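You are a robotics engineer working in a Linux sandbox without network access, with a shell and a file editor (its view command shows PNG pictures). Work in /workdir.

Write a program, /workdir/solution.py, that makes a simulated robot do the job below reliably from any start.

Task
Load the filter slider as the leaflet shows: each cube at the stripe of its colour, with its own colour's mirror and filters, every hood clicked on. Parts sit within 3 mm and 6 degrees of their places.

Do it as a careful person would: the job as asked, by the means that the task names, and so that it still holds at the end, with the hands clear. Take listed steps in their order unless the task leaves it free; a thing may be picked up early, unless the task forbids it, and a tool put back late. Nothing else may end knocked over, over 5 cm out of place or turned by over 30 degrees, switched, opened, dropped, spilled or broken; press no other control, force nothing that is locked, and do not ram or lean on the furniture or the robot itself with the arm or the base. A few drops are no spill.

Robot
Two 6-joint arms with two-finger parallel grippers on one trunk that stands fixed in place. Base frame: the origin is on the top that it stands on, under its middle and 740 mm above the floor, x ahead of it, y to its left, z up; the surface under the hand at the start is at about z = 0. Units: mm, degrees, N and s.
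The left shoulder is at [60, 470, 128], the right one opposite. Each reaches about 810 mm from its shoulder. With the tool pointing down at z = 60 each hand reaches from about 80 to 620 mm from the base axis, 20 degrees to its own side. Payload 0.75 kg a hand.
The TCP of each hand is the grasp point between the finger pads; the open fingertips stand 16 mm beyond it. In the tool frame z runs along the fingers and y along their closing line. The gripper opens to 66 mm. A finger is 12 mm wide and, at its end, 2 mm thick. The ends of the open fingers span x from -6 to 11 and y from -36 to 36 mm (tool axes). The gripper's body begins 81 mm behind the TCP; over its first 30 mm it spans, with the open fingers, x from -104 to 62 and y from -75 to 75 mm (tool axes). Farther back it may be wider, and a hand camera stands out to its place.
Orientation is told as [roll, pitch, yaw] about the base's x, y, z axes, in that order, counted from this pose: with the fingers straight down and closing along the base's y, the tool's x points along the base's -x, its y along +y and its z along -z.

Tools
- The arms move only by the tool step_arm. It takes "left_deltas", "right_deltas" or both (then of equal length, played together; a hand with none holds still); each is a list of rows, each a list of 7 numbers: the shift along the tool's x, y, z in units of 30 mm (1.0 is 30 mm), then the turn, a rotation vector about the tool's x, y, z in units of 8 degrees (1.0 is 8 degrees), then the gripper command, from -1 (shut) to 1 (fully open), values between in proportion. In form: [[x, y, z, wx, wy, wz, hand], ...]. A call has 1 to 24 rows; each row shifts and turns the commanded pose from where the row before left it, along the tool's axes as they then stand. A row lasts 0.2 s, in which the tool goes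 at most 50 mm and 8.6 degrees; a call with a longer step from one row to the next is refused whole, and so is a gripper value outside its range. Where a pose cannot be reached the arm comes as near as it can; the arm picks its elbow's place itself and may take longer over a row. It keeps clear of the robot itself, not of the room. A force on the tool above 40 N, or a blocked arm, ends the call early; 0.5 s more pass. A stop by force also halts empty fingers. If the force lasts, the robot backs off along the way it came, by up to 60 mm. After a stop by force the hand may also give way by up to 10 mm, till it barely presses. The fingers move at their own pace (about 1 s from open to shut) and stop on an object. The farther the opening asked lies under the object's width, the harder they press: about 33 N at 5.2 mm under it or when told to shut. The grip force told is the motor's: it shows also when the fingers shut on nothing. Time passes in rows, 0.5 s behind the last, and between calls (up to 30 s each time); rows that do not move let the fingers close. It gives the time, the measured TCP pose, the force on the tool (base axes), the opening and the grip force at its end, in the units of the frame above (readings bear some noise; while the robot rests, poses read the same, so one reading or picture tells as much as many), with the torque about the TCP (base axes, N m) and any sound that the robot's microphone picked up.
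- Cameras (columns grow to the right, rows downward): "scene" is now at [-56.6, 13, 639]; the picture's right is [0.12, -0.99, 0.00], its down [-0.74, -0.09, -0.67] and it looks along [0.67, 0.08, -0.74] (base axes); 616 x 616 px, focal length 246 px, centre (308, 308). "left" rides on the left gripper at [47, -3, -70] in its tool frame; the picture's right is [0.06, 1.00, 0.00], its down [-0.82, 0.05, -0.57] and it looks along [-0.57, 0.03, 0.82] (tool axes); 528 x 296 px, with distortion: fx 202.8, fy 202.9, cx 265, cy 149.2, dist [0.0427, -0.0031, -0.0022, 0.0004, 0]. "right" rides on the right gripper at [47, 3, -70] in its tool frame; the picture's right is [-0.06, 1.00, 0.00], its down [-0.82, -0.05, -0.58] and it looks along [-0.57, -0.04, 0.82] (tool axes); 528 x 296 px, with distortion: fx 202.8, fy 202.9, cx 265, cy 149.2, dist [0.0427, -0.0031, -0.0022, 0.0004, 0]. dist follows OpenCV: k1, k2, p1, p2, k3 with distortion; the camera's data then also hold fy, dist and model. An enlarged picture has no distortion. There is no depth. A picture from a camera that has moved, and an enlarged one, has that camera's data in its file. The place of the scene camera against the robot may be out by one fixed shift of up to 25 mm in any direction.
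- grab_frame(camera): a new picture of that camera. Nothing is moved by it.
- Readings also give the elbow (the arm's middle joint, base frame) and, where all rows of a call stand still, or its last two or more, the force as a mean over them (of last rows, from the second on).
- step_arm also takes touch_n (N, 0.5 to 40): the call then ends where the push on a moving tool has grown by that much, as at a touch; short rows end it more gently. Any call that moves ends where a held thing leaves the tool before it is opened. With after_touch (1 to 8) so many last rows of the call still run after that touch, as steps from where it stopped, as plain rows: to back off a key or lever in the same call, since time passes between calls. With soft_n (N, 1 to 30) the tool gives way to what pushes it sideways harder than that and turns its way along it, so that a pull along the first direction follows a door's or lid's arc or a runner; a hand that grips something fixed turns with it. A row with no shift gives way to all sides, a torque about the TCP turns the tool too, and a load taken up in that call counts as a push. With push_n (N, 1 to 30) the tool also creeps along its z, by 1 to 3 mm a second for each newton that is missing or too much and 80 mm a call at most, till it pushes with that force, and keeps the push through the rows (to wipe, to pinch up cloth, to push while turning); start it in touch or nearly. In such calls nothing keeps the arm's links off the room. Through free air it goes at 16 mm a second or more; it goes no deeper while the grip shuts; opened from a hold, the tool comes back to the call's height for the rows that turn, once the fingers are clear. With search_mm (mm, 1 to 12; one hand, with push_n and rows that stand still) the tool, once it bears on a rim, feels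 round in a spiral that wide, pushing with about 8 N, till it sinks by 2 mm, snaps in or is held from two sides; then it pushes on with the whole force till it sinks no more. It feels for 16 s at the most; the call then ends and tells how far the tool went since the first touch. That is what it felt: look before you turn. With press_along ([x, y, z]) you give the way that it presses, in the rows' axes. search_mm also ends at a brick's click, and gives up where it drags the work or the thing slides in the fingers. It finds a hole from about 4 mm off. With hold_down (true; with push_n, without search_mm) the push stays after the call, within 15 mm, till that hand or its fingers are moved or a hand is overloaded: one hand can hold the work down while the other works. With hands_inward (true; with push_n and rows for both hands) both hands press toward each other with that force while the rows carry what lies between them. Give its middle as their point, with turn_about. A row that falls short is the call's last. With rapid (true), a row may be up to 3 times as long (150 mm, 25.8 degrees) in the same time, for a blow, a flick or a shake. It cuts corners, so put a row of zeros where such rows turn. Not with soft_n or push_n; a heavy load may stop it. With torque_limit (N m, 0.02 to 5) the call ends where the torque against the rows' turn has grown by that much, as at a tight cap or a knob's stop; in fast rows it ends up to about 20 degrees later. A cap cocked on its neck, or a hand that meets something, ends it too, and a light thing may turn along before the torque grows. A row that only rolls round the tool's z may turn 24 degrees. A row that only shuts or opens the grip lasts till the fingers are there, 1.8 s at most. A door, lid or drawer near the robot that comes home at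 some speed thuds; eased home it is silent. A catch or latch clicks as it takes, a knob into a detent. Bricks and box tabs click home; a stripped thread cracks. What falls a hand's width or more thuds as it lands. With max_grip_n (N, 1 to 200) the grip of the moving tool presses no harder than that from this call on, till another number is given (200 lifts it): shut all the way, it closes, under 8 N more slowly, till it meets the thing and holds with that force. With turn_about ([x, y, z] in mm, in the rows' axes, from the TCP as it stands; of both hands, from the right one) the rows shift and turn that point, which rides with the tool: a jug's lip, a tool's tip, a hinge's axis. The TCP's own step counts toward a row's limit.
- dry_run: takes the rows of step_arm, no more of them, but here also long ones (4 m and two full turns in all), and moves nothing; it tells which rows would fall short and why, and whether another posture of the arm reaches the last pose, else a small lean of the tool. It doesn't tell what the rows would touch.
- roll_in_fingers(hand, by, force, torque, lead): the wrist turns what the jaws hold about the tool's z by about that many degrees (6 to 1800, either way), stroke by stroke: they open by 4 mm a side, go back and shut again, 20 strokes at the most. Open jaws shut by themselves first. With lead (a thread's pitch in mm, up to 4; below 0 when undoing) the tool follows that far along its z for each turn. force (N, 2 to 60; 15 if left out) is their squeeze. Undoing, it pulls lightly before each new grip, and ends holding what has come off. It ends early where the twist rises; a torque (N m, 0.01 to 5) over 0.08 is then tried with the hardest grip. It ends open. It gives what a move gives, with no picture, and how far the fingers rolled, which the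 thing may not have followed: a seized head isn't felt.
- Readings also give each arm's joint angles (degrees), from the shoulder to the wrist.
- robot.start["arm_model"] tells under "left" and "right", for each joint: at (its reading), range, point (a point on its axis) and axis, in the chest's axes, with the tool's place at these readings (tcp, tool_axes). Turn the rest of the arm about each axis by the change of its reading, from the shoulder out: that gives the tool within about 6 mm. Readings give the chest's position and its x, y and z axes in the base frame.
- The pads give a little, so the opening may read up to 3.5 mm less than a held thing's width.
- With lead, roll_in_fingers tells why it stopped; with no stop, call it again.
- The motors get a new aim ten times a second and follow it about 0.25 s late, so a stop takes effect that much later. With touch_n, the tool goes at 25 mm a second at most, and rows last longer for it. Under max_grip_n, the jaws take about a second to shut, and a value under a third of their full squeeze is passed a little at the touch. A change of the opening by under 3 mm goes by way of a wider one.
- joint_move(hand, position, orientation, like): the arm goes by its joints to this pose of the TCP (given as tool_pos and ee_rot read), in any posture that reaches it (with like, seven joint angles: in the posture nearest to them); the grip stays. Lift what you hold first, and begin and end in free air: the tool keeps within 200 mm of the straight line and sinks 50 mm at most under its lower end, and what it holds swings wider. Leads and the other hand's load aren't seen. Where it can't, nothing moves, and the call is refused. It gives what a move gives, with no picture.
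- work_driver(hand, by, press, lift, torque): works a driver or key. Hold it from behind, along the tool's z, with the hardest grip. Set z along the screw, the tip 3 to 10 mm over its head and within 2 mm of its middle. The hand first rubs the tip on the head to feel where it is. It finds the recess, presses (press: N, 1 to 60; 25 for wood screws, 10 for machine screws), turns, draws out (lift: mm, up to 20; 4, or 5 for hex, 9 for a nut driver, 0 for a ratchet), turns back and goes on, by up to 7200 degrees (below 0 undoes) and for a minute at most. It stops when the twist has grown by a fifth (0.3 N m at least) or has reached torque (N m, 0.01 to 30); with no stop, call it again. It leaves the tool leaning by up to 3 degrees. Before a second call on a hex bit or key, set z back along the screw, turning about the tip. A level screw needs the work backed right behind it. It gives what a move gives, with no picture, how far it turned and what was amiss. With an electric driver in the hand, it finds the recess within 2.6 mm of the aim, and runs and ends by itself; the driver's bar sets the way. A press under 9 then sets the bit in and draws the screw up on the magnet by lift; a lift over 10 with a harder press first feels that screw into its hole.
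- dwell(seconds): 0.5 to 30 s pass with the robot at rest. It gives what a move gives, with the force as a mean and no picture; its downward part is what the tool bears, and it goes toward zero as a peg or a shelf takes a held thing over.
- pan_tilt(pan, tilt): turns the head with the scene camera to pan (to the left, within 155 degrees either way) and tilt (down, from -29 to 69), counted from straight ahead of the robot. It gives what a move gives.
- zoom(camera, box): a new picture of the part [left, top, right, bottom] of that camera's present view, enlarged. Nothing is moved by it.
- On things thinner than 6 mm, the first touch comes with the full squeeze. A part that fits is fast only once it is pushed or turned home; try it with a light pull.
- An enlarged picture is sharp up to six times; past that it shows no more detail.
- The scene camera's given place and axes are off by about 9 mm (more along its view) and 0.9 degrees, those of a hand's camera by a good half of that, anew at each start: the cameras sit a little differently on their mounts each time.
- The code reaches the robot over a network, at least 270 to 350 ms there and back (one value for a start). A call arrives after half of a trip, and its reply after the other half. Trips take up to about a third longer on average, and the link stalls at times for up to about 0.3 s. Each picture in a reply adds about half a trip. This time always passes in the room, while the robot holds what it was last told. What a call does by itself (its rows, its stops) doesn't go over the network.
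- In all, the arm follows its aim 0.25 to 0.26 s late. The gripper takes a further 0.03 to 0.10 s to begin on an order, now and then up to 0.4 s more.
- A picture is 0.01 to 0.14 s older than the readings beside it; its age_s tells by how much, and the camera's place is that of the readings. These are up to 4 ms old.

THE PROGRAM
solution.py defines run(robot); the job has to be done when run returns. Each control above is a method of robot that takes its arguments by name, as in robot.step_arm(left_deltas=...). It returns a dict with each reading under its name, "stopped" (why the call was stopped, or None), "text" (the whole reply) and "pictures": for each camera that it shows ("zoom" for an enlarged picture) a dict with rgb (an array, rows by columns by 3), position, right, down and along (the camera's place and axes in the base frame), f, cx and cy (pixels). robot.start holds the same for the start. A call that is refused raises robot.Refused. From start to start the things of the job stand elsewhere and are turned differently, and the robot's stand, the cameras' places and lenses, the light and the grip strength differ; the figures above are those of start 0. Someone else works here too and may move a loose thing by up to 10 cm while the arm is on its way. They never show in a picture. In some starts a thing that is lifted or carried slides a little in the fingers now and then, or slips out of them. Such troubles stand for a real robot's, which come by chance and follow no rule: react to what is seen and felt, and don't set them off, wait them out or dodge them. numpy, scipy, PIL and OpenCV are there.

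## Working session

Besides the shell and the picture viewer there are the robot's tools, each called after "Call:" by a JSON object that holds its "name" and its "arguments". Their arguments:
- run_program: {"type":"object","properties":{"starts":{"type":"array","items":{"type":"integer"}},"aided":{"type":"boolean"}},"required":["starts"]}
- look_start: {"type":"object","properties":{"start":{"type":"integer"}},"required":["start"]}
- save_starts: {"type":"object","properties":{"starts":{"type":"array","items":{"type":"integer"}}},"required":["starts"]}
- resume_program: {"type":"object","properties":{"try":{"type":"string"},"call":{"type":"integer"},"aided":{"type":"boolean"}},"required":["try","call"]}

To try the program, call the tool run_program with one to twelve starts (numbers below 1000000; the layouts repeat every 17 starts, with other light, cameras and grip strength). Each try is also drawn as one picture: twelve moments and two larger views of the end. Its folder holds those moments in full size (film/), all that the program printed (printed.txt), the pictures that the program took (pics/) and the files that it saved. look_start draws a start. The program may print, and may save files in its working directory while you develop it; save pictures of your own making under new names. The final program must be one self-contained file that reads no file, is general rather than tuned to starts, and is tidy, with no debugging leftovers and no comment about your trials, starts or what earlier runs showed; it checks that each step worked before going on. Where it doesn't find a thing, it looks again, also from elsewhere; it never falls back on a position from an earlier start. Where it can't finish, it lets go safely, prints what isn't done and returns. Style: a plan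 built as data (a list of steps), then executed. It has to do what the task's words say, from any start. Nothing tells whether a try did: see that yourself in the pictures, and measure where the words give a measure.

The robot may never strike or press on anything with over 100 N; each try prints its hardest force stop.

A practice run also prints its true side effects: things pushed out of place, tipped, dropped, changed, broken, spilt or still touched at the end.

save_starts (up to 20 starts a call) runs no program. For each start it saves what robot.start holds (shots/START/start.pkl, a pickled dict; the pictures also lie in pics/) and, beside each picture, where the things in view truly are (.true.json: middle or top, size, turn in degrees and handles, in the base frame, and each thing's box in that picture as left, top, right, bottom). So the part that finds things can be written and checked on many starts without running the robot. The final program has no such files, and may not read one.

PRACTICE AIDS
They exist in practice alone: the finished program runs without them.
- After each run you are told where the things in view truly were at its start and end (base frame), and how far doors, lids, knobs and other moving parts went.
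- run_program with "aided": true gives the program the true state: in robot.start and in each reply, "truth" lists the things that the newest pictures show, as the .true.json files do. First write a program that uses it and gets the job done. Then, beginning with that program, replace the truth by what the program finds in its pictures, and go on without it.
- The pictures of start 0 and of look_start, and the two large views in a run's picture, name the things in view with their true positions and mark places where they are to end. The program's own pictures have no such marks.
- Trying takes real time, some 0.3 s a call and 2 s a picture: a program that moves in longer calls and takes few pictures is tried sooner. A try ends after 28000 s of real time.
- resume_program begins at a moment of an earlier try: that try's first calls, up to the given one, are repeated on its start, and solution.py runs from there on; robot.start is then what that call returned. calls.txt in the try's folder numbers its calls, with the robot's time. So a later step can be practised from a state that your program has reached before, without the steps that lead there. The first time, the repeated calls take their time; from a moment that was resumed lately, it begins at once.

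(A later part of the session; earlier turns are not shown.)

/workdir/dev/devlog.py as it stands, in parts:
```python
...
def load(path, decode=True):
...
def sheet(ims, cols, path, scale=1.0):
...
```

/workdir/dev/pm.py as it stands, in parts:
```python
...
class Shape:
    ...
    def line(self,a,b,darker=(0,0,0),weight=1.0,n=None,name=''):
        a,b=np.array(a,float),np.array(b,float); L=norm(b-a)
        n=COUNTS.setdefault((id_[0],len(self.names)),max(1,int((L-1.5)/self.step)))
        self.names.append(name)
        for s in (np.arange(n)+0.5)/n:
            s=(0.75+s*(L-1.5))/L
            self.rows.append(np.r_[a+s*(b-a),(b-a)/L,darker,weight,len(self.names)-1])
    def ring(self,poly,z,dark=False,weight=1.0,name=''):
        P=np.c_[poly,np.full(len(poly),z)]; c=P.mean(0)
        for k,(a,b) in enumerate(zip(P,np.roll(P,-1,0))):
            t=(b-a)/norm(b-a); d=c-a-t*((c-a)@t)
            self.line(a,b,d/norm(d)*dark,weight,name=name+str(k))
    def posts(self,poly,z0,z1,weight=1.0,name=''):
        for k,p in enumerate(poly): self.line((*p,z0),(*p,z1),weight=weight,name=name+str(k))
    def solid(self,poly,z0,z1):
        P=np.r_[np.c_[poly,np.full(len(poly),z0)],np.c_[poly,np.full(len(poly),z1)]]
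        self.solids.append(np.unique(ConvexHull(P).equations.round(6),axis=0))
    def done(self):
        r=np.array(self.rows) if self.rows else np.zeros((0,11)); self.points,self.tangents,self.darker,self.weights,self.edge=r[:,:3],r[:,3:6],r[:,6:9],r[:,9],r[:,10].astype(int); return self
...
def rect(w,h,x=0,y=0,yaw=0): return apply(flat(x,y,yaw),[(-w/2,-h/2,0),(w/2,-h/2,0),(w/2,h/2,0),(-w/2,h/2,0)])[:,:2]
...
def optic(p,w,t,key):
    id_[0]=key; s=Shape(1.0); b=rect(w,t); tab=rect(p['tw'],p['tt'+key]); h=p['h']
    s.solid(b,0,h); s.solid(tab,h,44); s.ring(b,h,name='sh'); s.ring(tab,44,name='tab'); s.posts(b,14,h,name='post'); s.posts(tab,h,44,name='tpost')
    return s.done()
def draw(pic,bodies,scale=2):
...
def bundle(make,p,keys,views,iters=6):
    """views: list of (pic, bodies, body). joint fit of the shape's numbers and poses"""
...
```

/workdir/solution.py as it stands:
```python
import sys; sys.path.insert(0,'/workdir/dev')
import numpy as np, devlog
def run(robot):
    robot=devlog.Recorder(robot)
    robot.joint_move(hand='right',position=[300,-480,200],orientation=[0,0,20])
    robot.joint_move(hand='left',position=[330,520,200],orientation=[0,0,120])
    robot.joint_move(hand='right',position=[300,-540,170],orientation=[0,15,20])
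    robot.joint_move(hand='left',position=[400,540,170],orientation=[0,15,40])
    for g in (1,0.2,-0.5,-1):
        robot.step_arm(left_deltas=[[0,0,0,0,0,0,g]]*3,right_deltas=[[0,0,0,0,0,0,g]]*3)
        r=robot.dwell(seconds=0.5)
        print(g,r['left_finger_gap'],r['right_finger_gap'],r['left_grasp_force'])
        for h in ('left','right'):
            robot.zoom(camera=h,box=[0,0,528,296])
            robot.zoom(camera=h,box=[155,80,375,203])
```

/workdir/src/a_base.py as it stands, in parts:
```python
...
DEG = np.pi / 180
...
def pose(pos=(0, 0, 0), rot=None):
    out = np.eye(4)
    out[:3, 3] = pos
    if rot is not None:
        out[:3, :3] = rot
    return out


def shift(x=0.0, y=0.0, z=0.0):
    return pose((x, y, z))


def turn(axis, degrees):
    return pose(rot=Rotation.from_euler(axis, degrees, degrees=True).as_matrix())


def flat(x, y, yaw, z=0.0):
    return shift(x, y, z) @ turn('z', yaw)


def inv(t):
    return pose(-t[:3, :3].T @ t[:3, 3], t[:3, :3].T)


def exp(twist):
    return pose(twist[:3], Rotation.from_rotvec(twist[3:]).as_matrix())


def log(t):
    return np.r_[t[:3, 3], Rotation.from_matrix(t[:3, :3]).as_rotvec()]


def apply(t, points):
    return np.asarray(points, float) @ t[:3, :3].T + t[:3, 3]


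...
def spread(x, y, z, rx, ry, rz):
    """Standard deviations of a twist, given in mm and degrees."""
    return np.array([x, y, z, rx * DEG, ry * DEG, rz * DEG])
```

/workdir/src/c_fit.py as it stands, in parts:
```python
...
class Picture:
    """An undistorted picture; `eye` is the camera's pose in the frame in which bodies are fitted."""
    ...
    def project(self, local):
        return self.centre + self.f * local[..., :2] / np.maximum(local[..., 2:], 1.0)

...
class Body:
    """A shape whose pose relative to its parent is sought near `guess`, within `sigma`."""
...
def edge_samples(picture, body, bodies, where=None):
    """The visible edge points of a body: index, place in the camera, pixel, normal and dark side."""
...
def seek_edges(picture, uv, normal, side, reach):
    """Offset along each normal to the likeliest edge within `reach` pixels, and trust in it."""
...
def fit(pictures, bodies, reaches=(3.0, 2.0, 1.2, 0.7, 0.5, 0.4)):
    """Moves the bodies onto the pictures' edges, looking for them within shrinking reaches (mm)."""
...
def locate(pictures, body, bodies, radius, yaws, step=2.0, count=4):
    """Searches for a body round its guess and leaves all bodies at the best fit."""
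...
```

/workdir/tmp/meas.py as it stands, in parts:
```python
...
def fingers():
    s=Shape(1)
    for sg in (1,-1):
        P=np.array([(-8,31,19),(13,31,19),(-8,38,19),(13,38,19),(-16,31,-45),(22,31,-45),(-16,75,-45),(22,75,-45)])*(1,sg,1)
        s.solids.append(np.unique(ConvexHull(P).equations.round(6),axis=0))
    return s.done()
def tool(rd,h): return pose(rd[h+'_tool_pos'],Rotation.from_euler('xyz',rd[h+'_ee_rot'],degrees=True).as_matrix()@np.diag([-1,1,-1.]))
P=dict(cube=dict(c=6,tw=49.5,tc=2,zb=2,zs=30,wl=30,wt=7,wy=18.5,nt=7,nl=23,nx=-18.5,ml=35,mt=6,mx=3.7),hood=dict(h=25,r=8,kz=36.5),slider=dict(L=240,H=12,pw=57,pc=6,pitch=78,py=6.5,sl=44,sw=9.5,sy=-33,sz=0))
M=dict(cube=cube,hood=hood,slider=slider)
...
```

View /workdir/tmp/a.png

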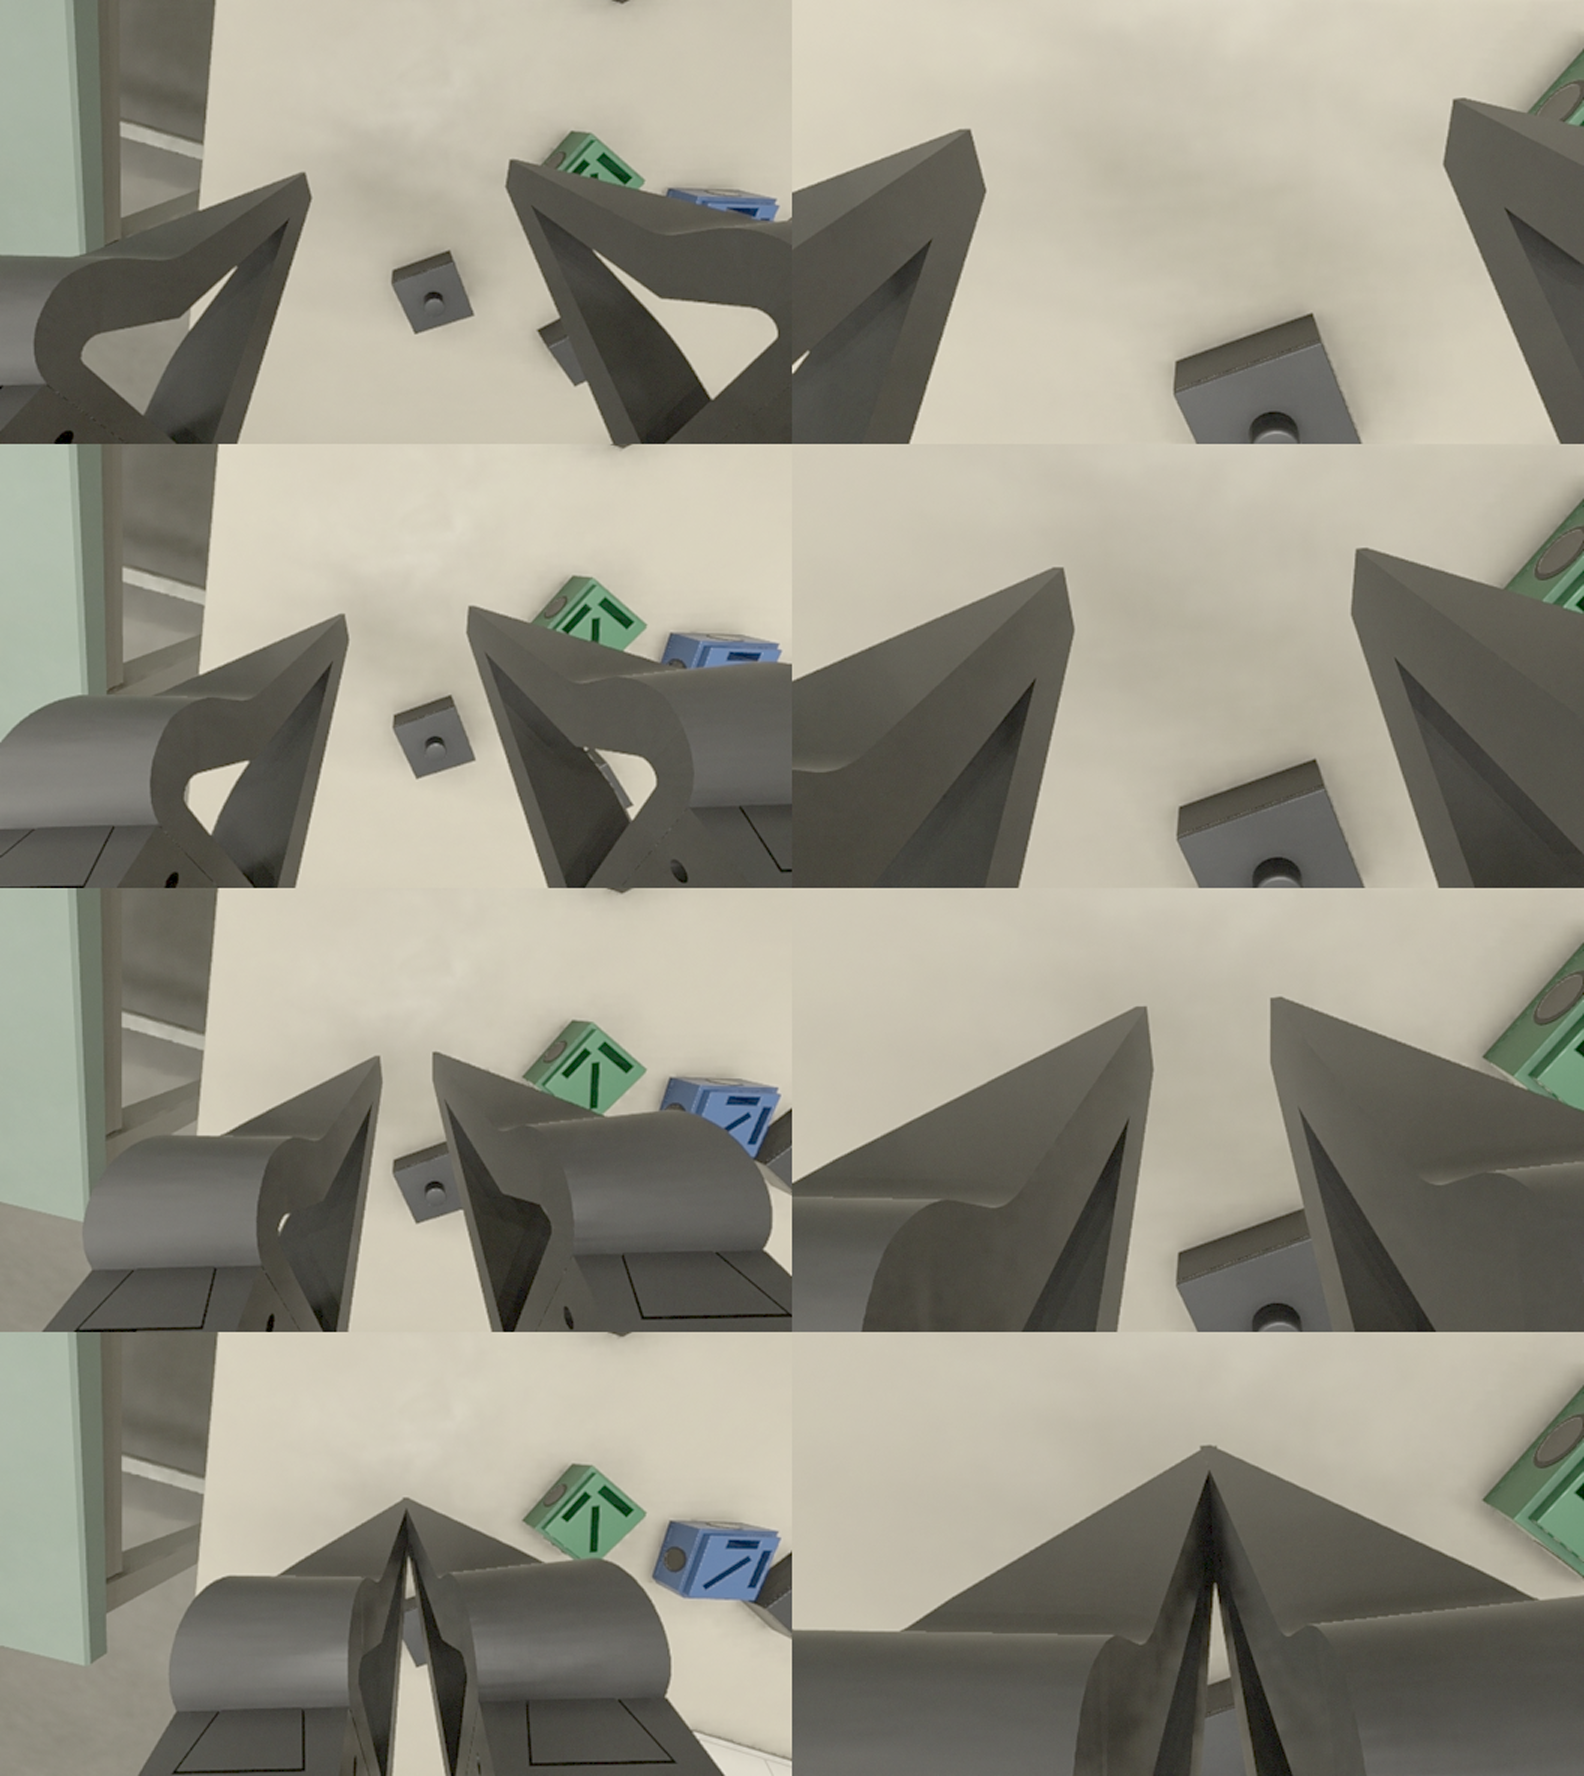

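```bash
cd /workdir; cat > tmp/fing.py <<'E'
exec(open('/workdir/dev/pm.py').read()); import devlog,glob
from scipy.optimize import least_squares
np.set_printoptions(precision=2,suppress=True,linewidth=200)
def tool(rd,h): return pose(rd[h+'_tool_pos'],Rotation.from_euler('xyz',rd[h+'_ee_rot'],degrees=True).as_matrix()@np.diag([-1,1,-1.]))
def get(path):
    L=devlog.load(path); out={'left':[],'right':[]}
    for n,k,r in L:
        if n=='dwell': rd=r
        if n=='zoom':
            h=k['camera']; p=Picture(r['pictures']['zoom']); p.eye=inv(tool(rd,h))@p.told; out[h].append((p,rd[h+'_finger_gap']))
    return out
D={s:get(f'runs/005_start{s}/log.pkl') for s in (1,2,4,10)}
for s in D:
    for h in D[s]: e=D[s][h][0][0].eye; print(s,h,e[:3,3],Rotation.from_matrix(e[:3,:3]).as_euler('xyz',degrees=True))
V=D[10]['right']
obs={'A':[(1,-1,970,129),(1,1,1454,99),(3,-1,1063,568),(3,1,1356,549),(5,-1,1146,1006),(5,1,1270,998)],
'A2':[(1,1,1465,98),(3,1,1367,548),(5,1,1281,997),(5,-1,1136,1007),(3,-1,1054,568)],
'B':[(1,-1,986,191),(1,1,1443,164),(3,-1,1074,630),(3,1,1351,613),(5,-1,1153,1069),(5,1,1270,1062)],
'C':[(1,-1,932,239),(1,1,1505,207),(3,-1,1036,677),(3,1,1395,656),(5,-1,1129,1117),(5,1,1298,1105)],
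'D':[(0,1,665,235),(0,-1,152,262),(2,1,578,684),(2,-1,245,701),(5,-1,1000,1207),(5,1,1438,1185)],
'E':[(0,1,755,227),(0,-1,100,258),(2,1,625,677),(2,-1,212,700),(5,-1,945,1200),(5,1,1490,1173)],
'F':[(4,1,715,1114),(4,-1,135,1137),(6,1,600,1558),(6,-1,225,1576)],
'G':[(4,1,772,1215),(4,-1,84,1235),(6,1,671,1660),(6,-1,169,1673)],
'H':[(2,1,693,775),(2,-1,150,785),(4,1,573,1222),(4,-1,257,1228),(0,-1,34,345)],
}
names=list(obs)
def res(x):
    r=[x[:3]/3,x[3:6]/(.4*DEG)]
    for j,n in enumerate(names):
        for i,sg,u,v in obs[n]:
            p,g=V[i]; P=x[6+3*j:9+3*j]+(0,g/2,0); P=P*(1,sg,1)
            r.append((p.project(apply(inv(p.eye@exp(x[:6])),P))+.5-np.array([u-792*(i%2),v-444*(i//2)])/1.5)/(1 if n<'D' else 4))
    return np.concatenate(r)
s=least_squares(res,np.zeros(6+3*len(names)),x_scale=np.r_[1,1,1,.01,.01,.01,np.ones(3*len(names))]); print(s.x[:3],s.x[3:6]/DEG,np.abs(s.fun).max())
for j,n in enumerate(names): print(n,s.x[6+3*j:9+3*j])
def finger(p,gap):
    id_[0]='f'; s=Shape(1.0)
    for sg in (1,-1):
        m=lambda *q:(np.array(q)+(0,gap/2,0))*(1,sg,1)
        A,B=m(p['ax'],p['ay'],p['az']),m(p['bx'],p['ay'],p['bz'])
        s.line(A,B,(0,sg,0))
        s.line(B,B+40*np.array([p['fx'],sg*p['fy'],-1]),(0,sg,0))
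        O=m(p['ax'],p['oy'],p['az']); s.line(O,O+22*np.array([p['ox'],sg*p['os'],-1]),(-1,0,0))
    return s.done()
p=dict(ax=s.x[6],ay=s.x[7],az=s.x[8],bx=s.x[12],bz=s.x[14],oy=s.x[10],fx=-.15,fy=.08,ox=.2,os=.55)
import pickle; pickle.dump((p,s.x),open('tmp/f.pkl','wb'))
ims=[]
for i in (1,3,5):
    pic,g=V[i]; pic.eye=pic.eye@exp(s.x[:6]); ims.append(draw(pic,[Body(finger(p,g),np.eye(4))],1.5))
devlog.sheet(ims,2,'tmp/a.png')
E
python3 tmp/fing.py
```

```text
1 left [ 46.8   -2.83 -70.27] [-35.13  -0.08  86.53]
1 right [ 47.32   3.55 -70.23] [-35.23  -0.07  93.33]
2 left [ 47.31  -3.31 -69.74] [-35.06   0.04  86.53]
2 right [ 46.75   3.02 -70.54] [-35.13  -0.01  93.44]
4 left [ 47.66  -3.28 -69.78] [-35.14  -0.02  86.61]
4 right [ 46.71   2.42 -70.37] [-35.09  -0.03  93.44]
10 left [ 47.92  -2.53 -69.04] [-34.95  -0.02  86.54]
10 right [ 47.91   2.97 -70.22] [-35.13  -0.09  93.48]
[-2.44  0.06  0.07] [ 0.01 -0.34  0.26] 1.9450109539254896
A [ 5.2   0.02 22.53]
A2 [ 5.32  1.41 22.42]
B [-4.81  0.02 22.73]
C [-0.99  1.85  4.86]
D [ 17.88   5.47 -33.92]
E [ 25.07   4.93 -41.82]
F [ 32.5   15.08 -50.15]
G [ 23.81  22.07 -53.29]
H [ 20.24   7.67 -50.8 ]
```

View /workdir/tmp/a.png

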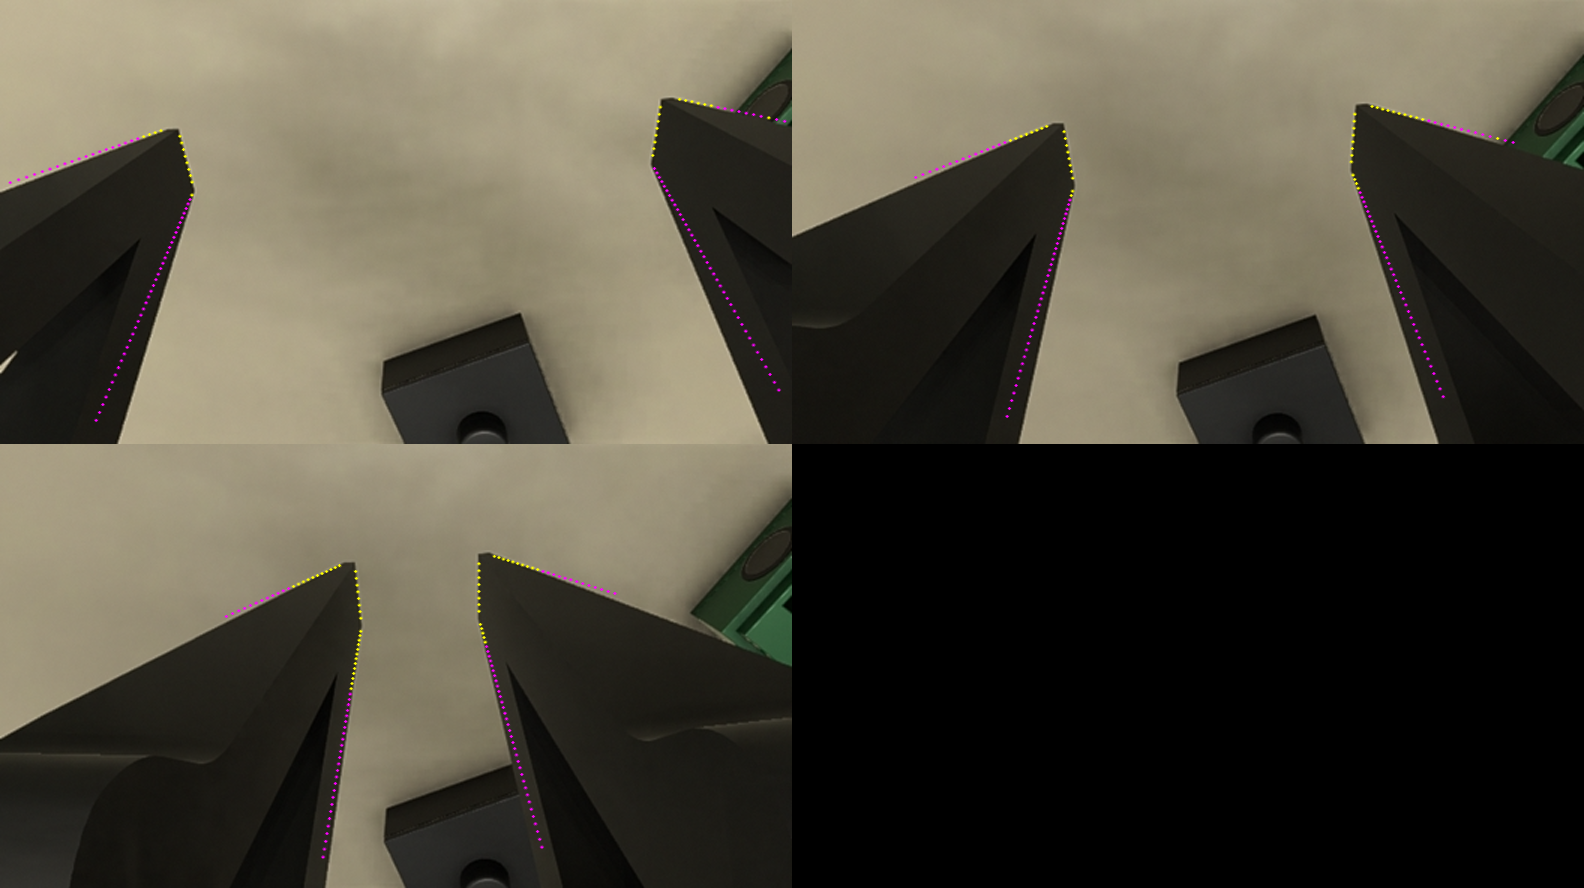

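```bash
cd /workdir; cat > tmp/fing2.py <<'E'
src=open('tmp/fing.py').read(); exec(src[:src.index('for s in D:')]); exec(src[src.index('def finger('):src.index('p=dict(')])
p=dict(ax=5.2,ay=0,az=18,bx=-4.8,bz=18.1,oy=1.4,fx=-.24,fy=.1,ox=.2,os=.5)
keys=list(p); cams=[(s,h) for s in D for h in D[s]]
T={}
for c in cams:
    pic,g=D[c[0]][c[1]][1]; best=None
    for dz in (-8,-4,0,4,8):
        b=Body(finger(p,g),shift(z=dz),spread(4,4,4,.7,.7,.7)); locate([pic],b,[b],12,[0],1.5,3)
        if best is None or b.found>best.found: best=b
    T[c]=best.pose
for it in range(10):
    n=len(keys); N=np.zeros((n+48,n+48)); g_=np.zeros(n+48); N[:n,:n]+=np.eye(n)*.01; res=[]
    for j,c in enumerate(cams):
        sl=slice(n+6*j,n+6*j+6); eye=D[c[0]][c[1]][1][0].eye
        # prior on the camera's own error
        A=np.zeros((6,6)); f=lambda x: log(inv(eye)@inv(T[c]@exp(x))@eye); r0=f(np.zeros(6))
        for k in range(6): A[:,k]=(f(np.eye(6)[k]*1e-4)-r0)/1e-4
        W=np.diag(spread(3,3,3,.35,.35,.35)**-2.); N[sl,sl]+=A.T@W@A; g_[sl]-=A.T@W@r0
        for i in (1,3,5):
            pic,g=D[c[0]][c[1]][i]; sh=finger(p,g); b=Body(sh,T[c])
            Dd=[(finger(dict(p,**{k:p[k]+.001}),g).points-sh.points)/.001 for k in keys]
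            ii,l,uv,nn,side=edge_samples(pic,b,[b]); off,tr=seek_edges(pic,uv,nn,side,10 if it<4 else 3)
            pull=np.c_[nn,-(nn*l[:,:2]).sum(1)/l[:,2]]*(pic.f/l[:,2:]); F=pull@(inv(pic.eye)@b.pose)[:3,:3]
            J=np.zeros((len(ii),n+48)); J[:,:n]=np.column_stack([(F*d[ii]).sum(1) for d in Dd]); J[:,sl]=np.c_[F,np.cross(sh.points[ii],F)]
            w=tr/(1+(off/(5 if it<4 else 1))**2)**2*.3; N+=J.T@(J*w[:,None]); g_+=J.T@(w*off); res+=list(off)
    d=np.linalg.solve(N,g_)
    for k,x in zip(keys,d): p[k]+=x
    for j,c in enumerate(cams): T[c]=T[c]@exp(d[n+6*j:n+6*j+6])
print({k:round(float(v),3) for k,v in p.items()},np.median(np.abs(res)))
for c in cams:
    eye=D[c[0]][c[1]][1][0].eye; e=log(inv(eye)@inv(T[c])@eye); print(c,e[:3],e[3:]/DEG,(inv(T[c])@eye)[:3,3])
ims=[]
for c in cams[:4]:
  for i in (1,5):
    pic,g=D[c[0]][c[1]][i]; ims.append(draw(pic,[Body(finger(p,g),T[c])],1))
devlog.sheet(ims,2,'tmp/a.png')
E
python3 tmp/fing2.py
```

```text
{'ax': 9.55, 'ay': -0.083, 'az': 13.863, 'bx': -0.409, 'bz': 13.964, 'oy': 1.816, 'fx': -0.366, 'fy': 0.102, 'ox': 0.181, 'os': 0.491} 0.3431899328300856
(1, 'left') [-2.38  4.2   2.98] [-0.28 -0.08  0.53] [ 41.47  -4.96 -70.37]
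(1, 'right') [-4.43 -3.48 -3.17] [ 0.03 -0.25 -0.39] [ 52.15  -0.63 -70.85]
(2, 'left') [-5.33  0.18  6.28] [ 0.03 -0.1  -0.43] [ 43.25  -8.4  -64.71]
(2, 'right') [ 6.08 -4.84 -3.2 ] [ 0.19  0.54 -0.4 ] [ 52.2    9.43 -70.47]
(4, 'left') [-2.06  0.61  4.7 ] [-0.3   0.11 -0.54] [ 44.27  -5.07 -66.31]
(4, 'right') [ 2.84 -6.92 -0.35] [ 0.35 -0.34 -0.03] [ 52.3    5.57 -66.7 ]
(10, 'left') [-3.65  7.8   1.54] [-0.2   0.18 -0.17] [ 40.44  -5.73 -72.25]
(10, 'right') [-2.44  1.69 -9.33] [ 0.16 -0.46  0.21] [ 51.97   0.76 -78.96]
```

View /workdir/tmp/a.png

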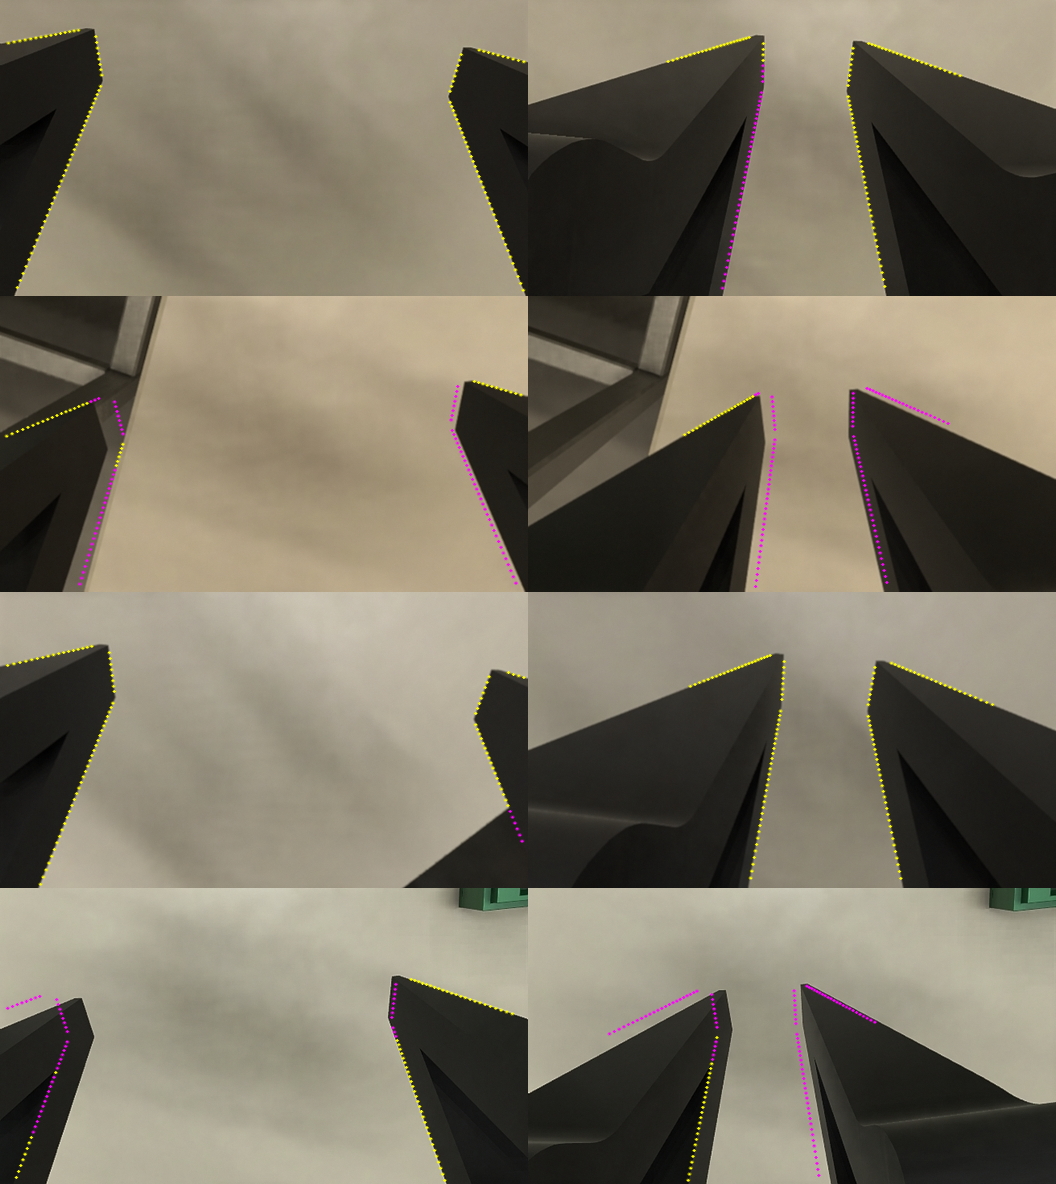

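```bash
cd /workdir; sed -i 's/^p=dict(ax=5.2.*/p=dict(ax=9.55,ay=-.08,az=13.86,bx=-.41,bz=13.96,oy=1.8,fx=-.366,fy=.102,ox=.181,os=.491)/; s/for dz in (-8,-4,0,4,8)/for dz in (-12,-8,-4,0,4,8,12)/; s/\[b\],12,\[0\],1.5,3/[b],16,[0],1.2,3/' tmp/fing2.py; python3 tmp/fing2.py
```

```text
{'ax': 9.29, 'ay': -0.09, 'az': 14.092, 'bx': -0.636, 'bz': 14.227, 'oy': 1.823, 'fx': -0.365, 'fy': 0.101, 'ox': 0.19, 'os': 0.464} 0.26220137481494665
(1, 'left') [-2.42  4.23  3.33] [-0.29 -0.07  0.52] [ 41.24  -4.99 -70.1 ]
(1, 'right') [-3.01 -5.18  3.8 ] [ 0.04 -0.22  0.2 ] [ 49.45   0.62 -64.17]
(2, 'left') [-5.31  0.32  6.6 ] [ 0.07 -0.12 -0.44] [ 42.95  -8.36 -64.52]
(2, 'right') [  5.62  -3.77 -12.24] [ 0.13 -0.21  0.73] [ 56.55   9.23 -78.48]
(4, 'left') [-2.08  0.73  5.02] [-0.28  0.12 -0.55] [ 43.99  -5.07 -66.12]
(4, 'right') [ 3.04 -6.82 -0.01] [ 0.35 -0.44 -0.04] [ 52.01   5.75 -66.48]
(10, 'left') [-3.66  7.83  1.91] [-0.21  0.18 -0.17] [ 40.21  -5.73 -71.97]
(10, 'right') [-2.44  1.84 -9.01] [ 0.18 -0.45  0.2 ] [ 51.67   0.73 -78.77]
```

View /workdir/tmp/a.png

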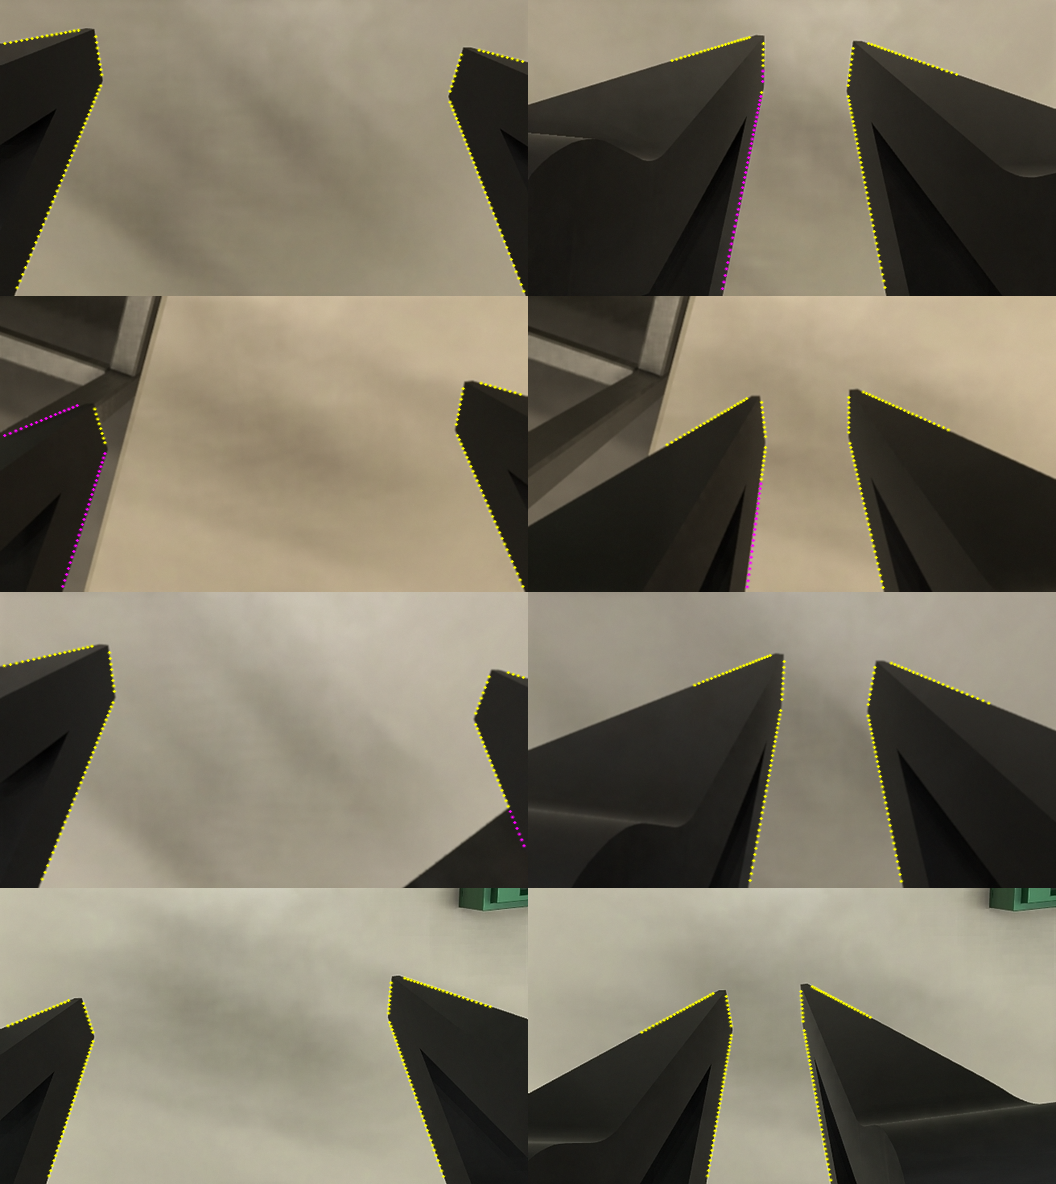

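```bash
cd /workdir
cat > tmp/kin.py <<'E'
exec(open('/workdir/dev/pm.py').read()); import devlog,pickle
from scipy.optimize import least_squares
np.set_printoptions(precision=2,suppress=True,linewidth=200)
def tool(rd,h): return pose(rd[h+'_tool_pos'],Rotation.from_euler('xyz',rd[h+'_ee_rot'],degrees=True).as_matrix()@np.diag([-1,1,-1.]))
SH={'left':np.array([60,470,128.]),'right':np.array([60,-470,128.])}
def fk(h,q): return pose(SH[h])@turn('z',q[0])@turn('y',q[1])@shift(60,0,300)@turn('y',q[2])@shift(z=300)@turn('z',q[3])@turn('y',q[4])@turn('z',q[5])@shift(z=199.7)
def qs(rd,h):
    q=np.array(rd[h+'_joint angles'])[[0,1,3,4,5,6]]
    return q*([-1,1,1,-1,1,-1] if h=='left' else 1)
if __name__=='__main__':
  V=pickle.load(open('tmp/views.pkl','rb'))
  for k,h,rd,told,co,G,sh in V[::3]:
    e=log(inv(tool(rd,h))@fk(h,qs(rd,h))); print(h,qs(rd,h),e[:3],e[3:]/DEG)
  for hand in ('right','left'):
    W=[v for v in V if v[1]==hand and v[6]>.85]
    def res(x,full=False):
        r=[];E=[]
        for k,h,rd,told,co,G,sh in W:
            q=qs(rd,h); mount=inv(tool(rd,h))@told
            j=12+3*(k=='hood')
            cam=tool(rd,h)@inv(fk(h,q))@fk(h,q+x[:6])@mount@exp(x[6:12]*[1,1,1,DEG,DEG,DEG])
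            e=log(inv(G@flat(*x[j:j+3]))@cam@co); E.append(e/[1,1,1,DEG,DEG,DEG]); r.append(E[-1]/[1,1,1,.3,.3,.3])
        return np.array(E) if full else np.concatenate(r+[x[:6]/3,x[6:9]/5,x[9:12]/.5,x[12:]/.4])
    s=least_squares(res,np.zeros(18)); print(hand,s.x); print(np.c_[res(s.x,True),[qs(v[2],hand) for v in W]])
E
python3 tmp/kin.py
cat > tmp/meas2.py <<'E'
src=open('tmp/meas.py').read(); exec(src[:src.index("P=dict(cube")])
def rack(p):
    id_[0]='rack'; s=Shape(3); b=rect(p['L'],p['W']); s.solid(b,0,18); s.ring(b,18); s.posts(b,0,18); s.ring(b,0,weight=.3); return s.done()
pr=dict(L=180,W=132); po=dict(tw=15,h=31,ttm=5,ttn=5,ttw=5)
T=[('m',206,425),('n',251,363),('w',254,423),('m',299,361),('n',209,485),('w',305,481),('m',257,483),('n',302,421),('w',203,365)]
WT=dict(m=(34,5),n=(22,6),w=(29,6)); G=flat(254,423,-93)
ims=[];VR=[];VO={k:[] for k in WT}
for d,rd,z in V:
    if d[0]!='rack': continue
    pic=Picture(z); pic.eye=pic.told
    root=Body(None,G,spread(10,10,8,3,3,3)); f=Body(fingers(),tool(rd,d[1]),matched=False)
    r=Body(rack(pr),np.eye(4),parent=root)
    os_=[Body(optic(po,*WT[k],k),inv(G)@flat(x,y,-93,5),spread(.4,.4,.1,.5,.5,.5),root) for k,x,y in T]
    s=Shape(1); s.points=np.concatenate([apply(o.local,o.shape.points[::3]) for o in os_+[r]]); s.tangents=np.concatenate([o.shape.tangents[::3] for o in os_+[r]]); s.darker=s.points*0; s.weights=np.ones(len(s.points))
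    root.shape=s; root.matched=True; locate([pic],root,[root,r,f]+os_,25,[-3,0,3],1.5,3); root.shape=None; root.matched=False
    fit([pic],[root,r,f]+os_)
    print(d[2:],['%.2f'%o.share for o in os_],log(inv(G)@root.pose)[:3]); ims.append(draw(pic,[r,f]+os_,1.5))
    if d[4]>200: VR.append((pic,[root,r,f]+os_,r))
    else:
        for (k,x,y),o in zip(T,os_):
            if (x,y)==tuple(d[2][:2]): VO[k].append((pic,[root,r,f]+os_,o))
bundle(rack,pr,['L','W'],VR)
for k in VO: bundle(lambda p:optic(p,*WT[k],k),dict(po),['tw','h','tt'+k],VO[k])
devlog.sheet([ims[i] for i in (0,2,3,6,7,9)],2,'tmp/a.png')
E
python3 tmp/meas2.py
```

```text
right [ 57.6  -4.5 115.8   0.2  70.2  57.6] [-0.25  0.27  0.11] [-0.03  0.06 -0.02]
right [ 58.   -1.5 111.9   0.2  70.4 107.9] [ 0.08  0.45 -0.02] [ 0.02  0.03 -0.03]
right [ 78.    7.6 108.6 -22.1  77.8 125.4] [0.13 0.38 0.4 ] [0.13 0.05 0.01]
right [54.9 21.6 82.   0.  78.6  4.8] [-0.28 -0.34  0.34] [-0.02  0.09  0.  ]
left [-75.9  -7.7 109.1  -0.   79.6 -75.9] [-0.18 -0.42 -0.48] [0.03 0.04 0.1 ]
left [-70.7 -12.9 114.4  -0.   79.7 -25.4] [-0.4   0.13 -0.06] [-0.01 -0.02 -0.01]
left [-77.8  -0.4 120.1   8.6  43.1 -23.3] [-0.62  0.06  0.27] [0.   0.05 0.05]
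right [-0.64  0.65 -0.86 -1.32  2.82 -1.05  3.42  0.35  4.63  0.23  0.27  0.13 -0.69 -0.19 -0.22 -0.39 -0.23 -0.08]
[[ -0.68   0.16   0.17   0.31  -0.04  -0.05  57.6   -4.5  115.8    0.2   70.2   57.6 ]
 [ -0.85  -0.09   0.42   0.37  -0.01   0.03  53.4   -6.8  118.3   -0.2   69.9   -6.6 ]
 [ -0.42  -0.91   0.07  -0.04  -0.19  -0.04  49.4   -4.5  115.5   -0.1   70.   -70.6 ]
 [ -0.23  -0.98  -0.26  -0.15  -0.09   0.03  55.     1.8  107.9    0.1   71.   164.7 ]
 [ -0.83   1.41   2.03   0.4   -0.44  -0.21  72.   -24.2  141.9  -23.    46.5   55.8 ]
 [ -1.57   0.01  -0.37  -0.04  -0.12  -0.05  78.     7.6  108.6  -22.1   77.8  125.4 ]
 [  0.28  -0.77   1.08   0.53  -0.11   0.16  29.8  -18.4  137.5   27.5   52.4  -75.7 ]
 [ -0.8    0.02  -1.09   1.42  -0.53   0.09  57.    22.5   78.9    0.3   79.6   56.9 ]
 [ -1.24  -0.42  -1.08  -0.9    1.    -0.28  54.9   21.6   82.     0.    78.6    4.8 ]
 [ -1.1   -0.22  -1.11  -0.32  -0.28   0.06  57.3   27.2   71.4    0.1   82.5  107.  ]
 [  0.69  -0.81   0.28  -0.18  -0.07   0.09  52.     1.4  117.6    5.4   38.1  -11.6 ]]
left [ 1.06 -0.63  0.48 -2.62 -0.16  2.48  1.26 -2.87 -2.57 -0.16  0.19  0.2   0.11  0.02  0.14  0.    0.    0.  ]
[[  0.17   0.31  -0.05   0.1    0.03  -0.01 -75.9   -7.7  109.1   -0.    79.6  -75.9 ]
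 [  0.15  -0.45  -0.14   0.02   0.09  -0.01 -62.5  -12.8  114.3    0.1   79.6   27.5 ]
 [  0.1    0.04   0.13   0.23   0.1   -0.   -58.9    0.1  100.2    0.2   80.6  120.8 ]
 [  0.36  -0.44  -0.58   0.1   -0.06  -0.04 -70.7  -12.9  114.4   -0.    79.7  -25.4 ]
 [  0.08   0.13   0.67  -0.     0.18   0.03 -74.2    8.5  102.4   -0.1   70.3  -74.  ]
 [ -0.18  -0.26   0.66   0.01   0.03   0.02 -69.4    6.4  106.     0.1   69.1   20.7 ]
 [ -0.55   0.6   -0.27  -0.13  -0.06  -0.02 -77.8   -0.4  120.1    8.6   43.1  -23.3 ]
 [  0.56   0.2   -0.48  -0.06  -0.08   0.12 -52.8  -14.5  128.6    0.1   66.6   97.1 ]]
([254, 423, 30], 0, 280, 0) ['0.40', '0.16', '0.23', '0.38', '0.38', '0.29', '0.32', '0.16', '0.28'] [0.95 0.96 1.27]
([254, 423, 30], -90, 280, 0) ['0.44', '0.63', '0.00', '0.27', '0.30', '0.26', '0.41', '0.25', '0.39'] [ 0.2  -1.47 -0.72]
([299, 361, 35], 0, 180, -25) ['0.00', '0.00', '0.00', '0.32', '0.00', '0.00', '0.00', '0.29', '0.00'] [ 1.41 -4.66  2.33]
([302, 421, 35], 0, 180, -25) ['0.00', '0.00', '0.51', '0.39', '0.00', '0.36', '0.00', '0.38', '0.00'] [-1.79  3.97 -1.54]
([305, 481, 35], 0, 180, -25) ['0.00', '0.00', '0.00', '0.00', '0.00', '0.47', '0.82', '0.93', '0.00'] [-1.72  0.47  0.26]
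([209, 485, 35], 170, 180, -25) ['0.25', '0.00', '0.00', '0.00', '0.08', '0.00', '0.00', '0.00', '0.00'] [-1.76 -1.95 -3.66]
([203, 365, 35], 170, 180, -25) ['0.03', '0.00', '0.00', '0.00', '0.00', '0.00', '0.00', '0.00', '0.24'] [0.37 6.14 5.5 ]
([206, 425, 35], -90, 180, 0) ['0.61', '0.00', '0.35', '0.00', '0.00', '0.00', '0.00', '0.00', '0.00'] [-1.64 -0.78 -1.51]
([209, 485, 35], 90, 180, 0) ['0.00', '0.00', '0.00', '0.00', '0.51', '0.00', '0.00', '0.00', '0.00'] [-1.44  3.83  3.95]
([203, 365, 35], -90, 180, 0) ['0.00', '0.00', '0.00', '0.00', '0.00', '0.00', '0.00', '0.00', '0.34'] [-1.49  1.03 -0.08]
{'L': '184.45+-2.20', 'W': '124.91+-2.16'} mad px 1.0874674799966801
{'tw': '16.77+-0.26', 'h': '28.09+-0.67', 'ttm': '4.97+-0.08'} mad px 0.4780058635655544
{'tw': '15.53+-0.12', 'h': '27.46+-0.53', 'ttn': '5.90+-0.09'} mad px 0.6020606146318244
{'tw': '15.83+-0.04', 'h': '29.40+-0.09', 'ttw': '5.94+-0.08'} mad px 0.32158730236492705
```

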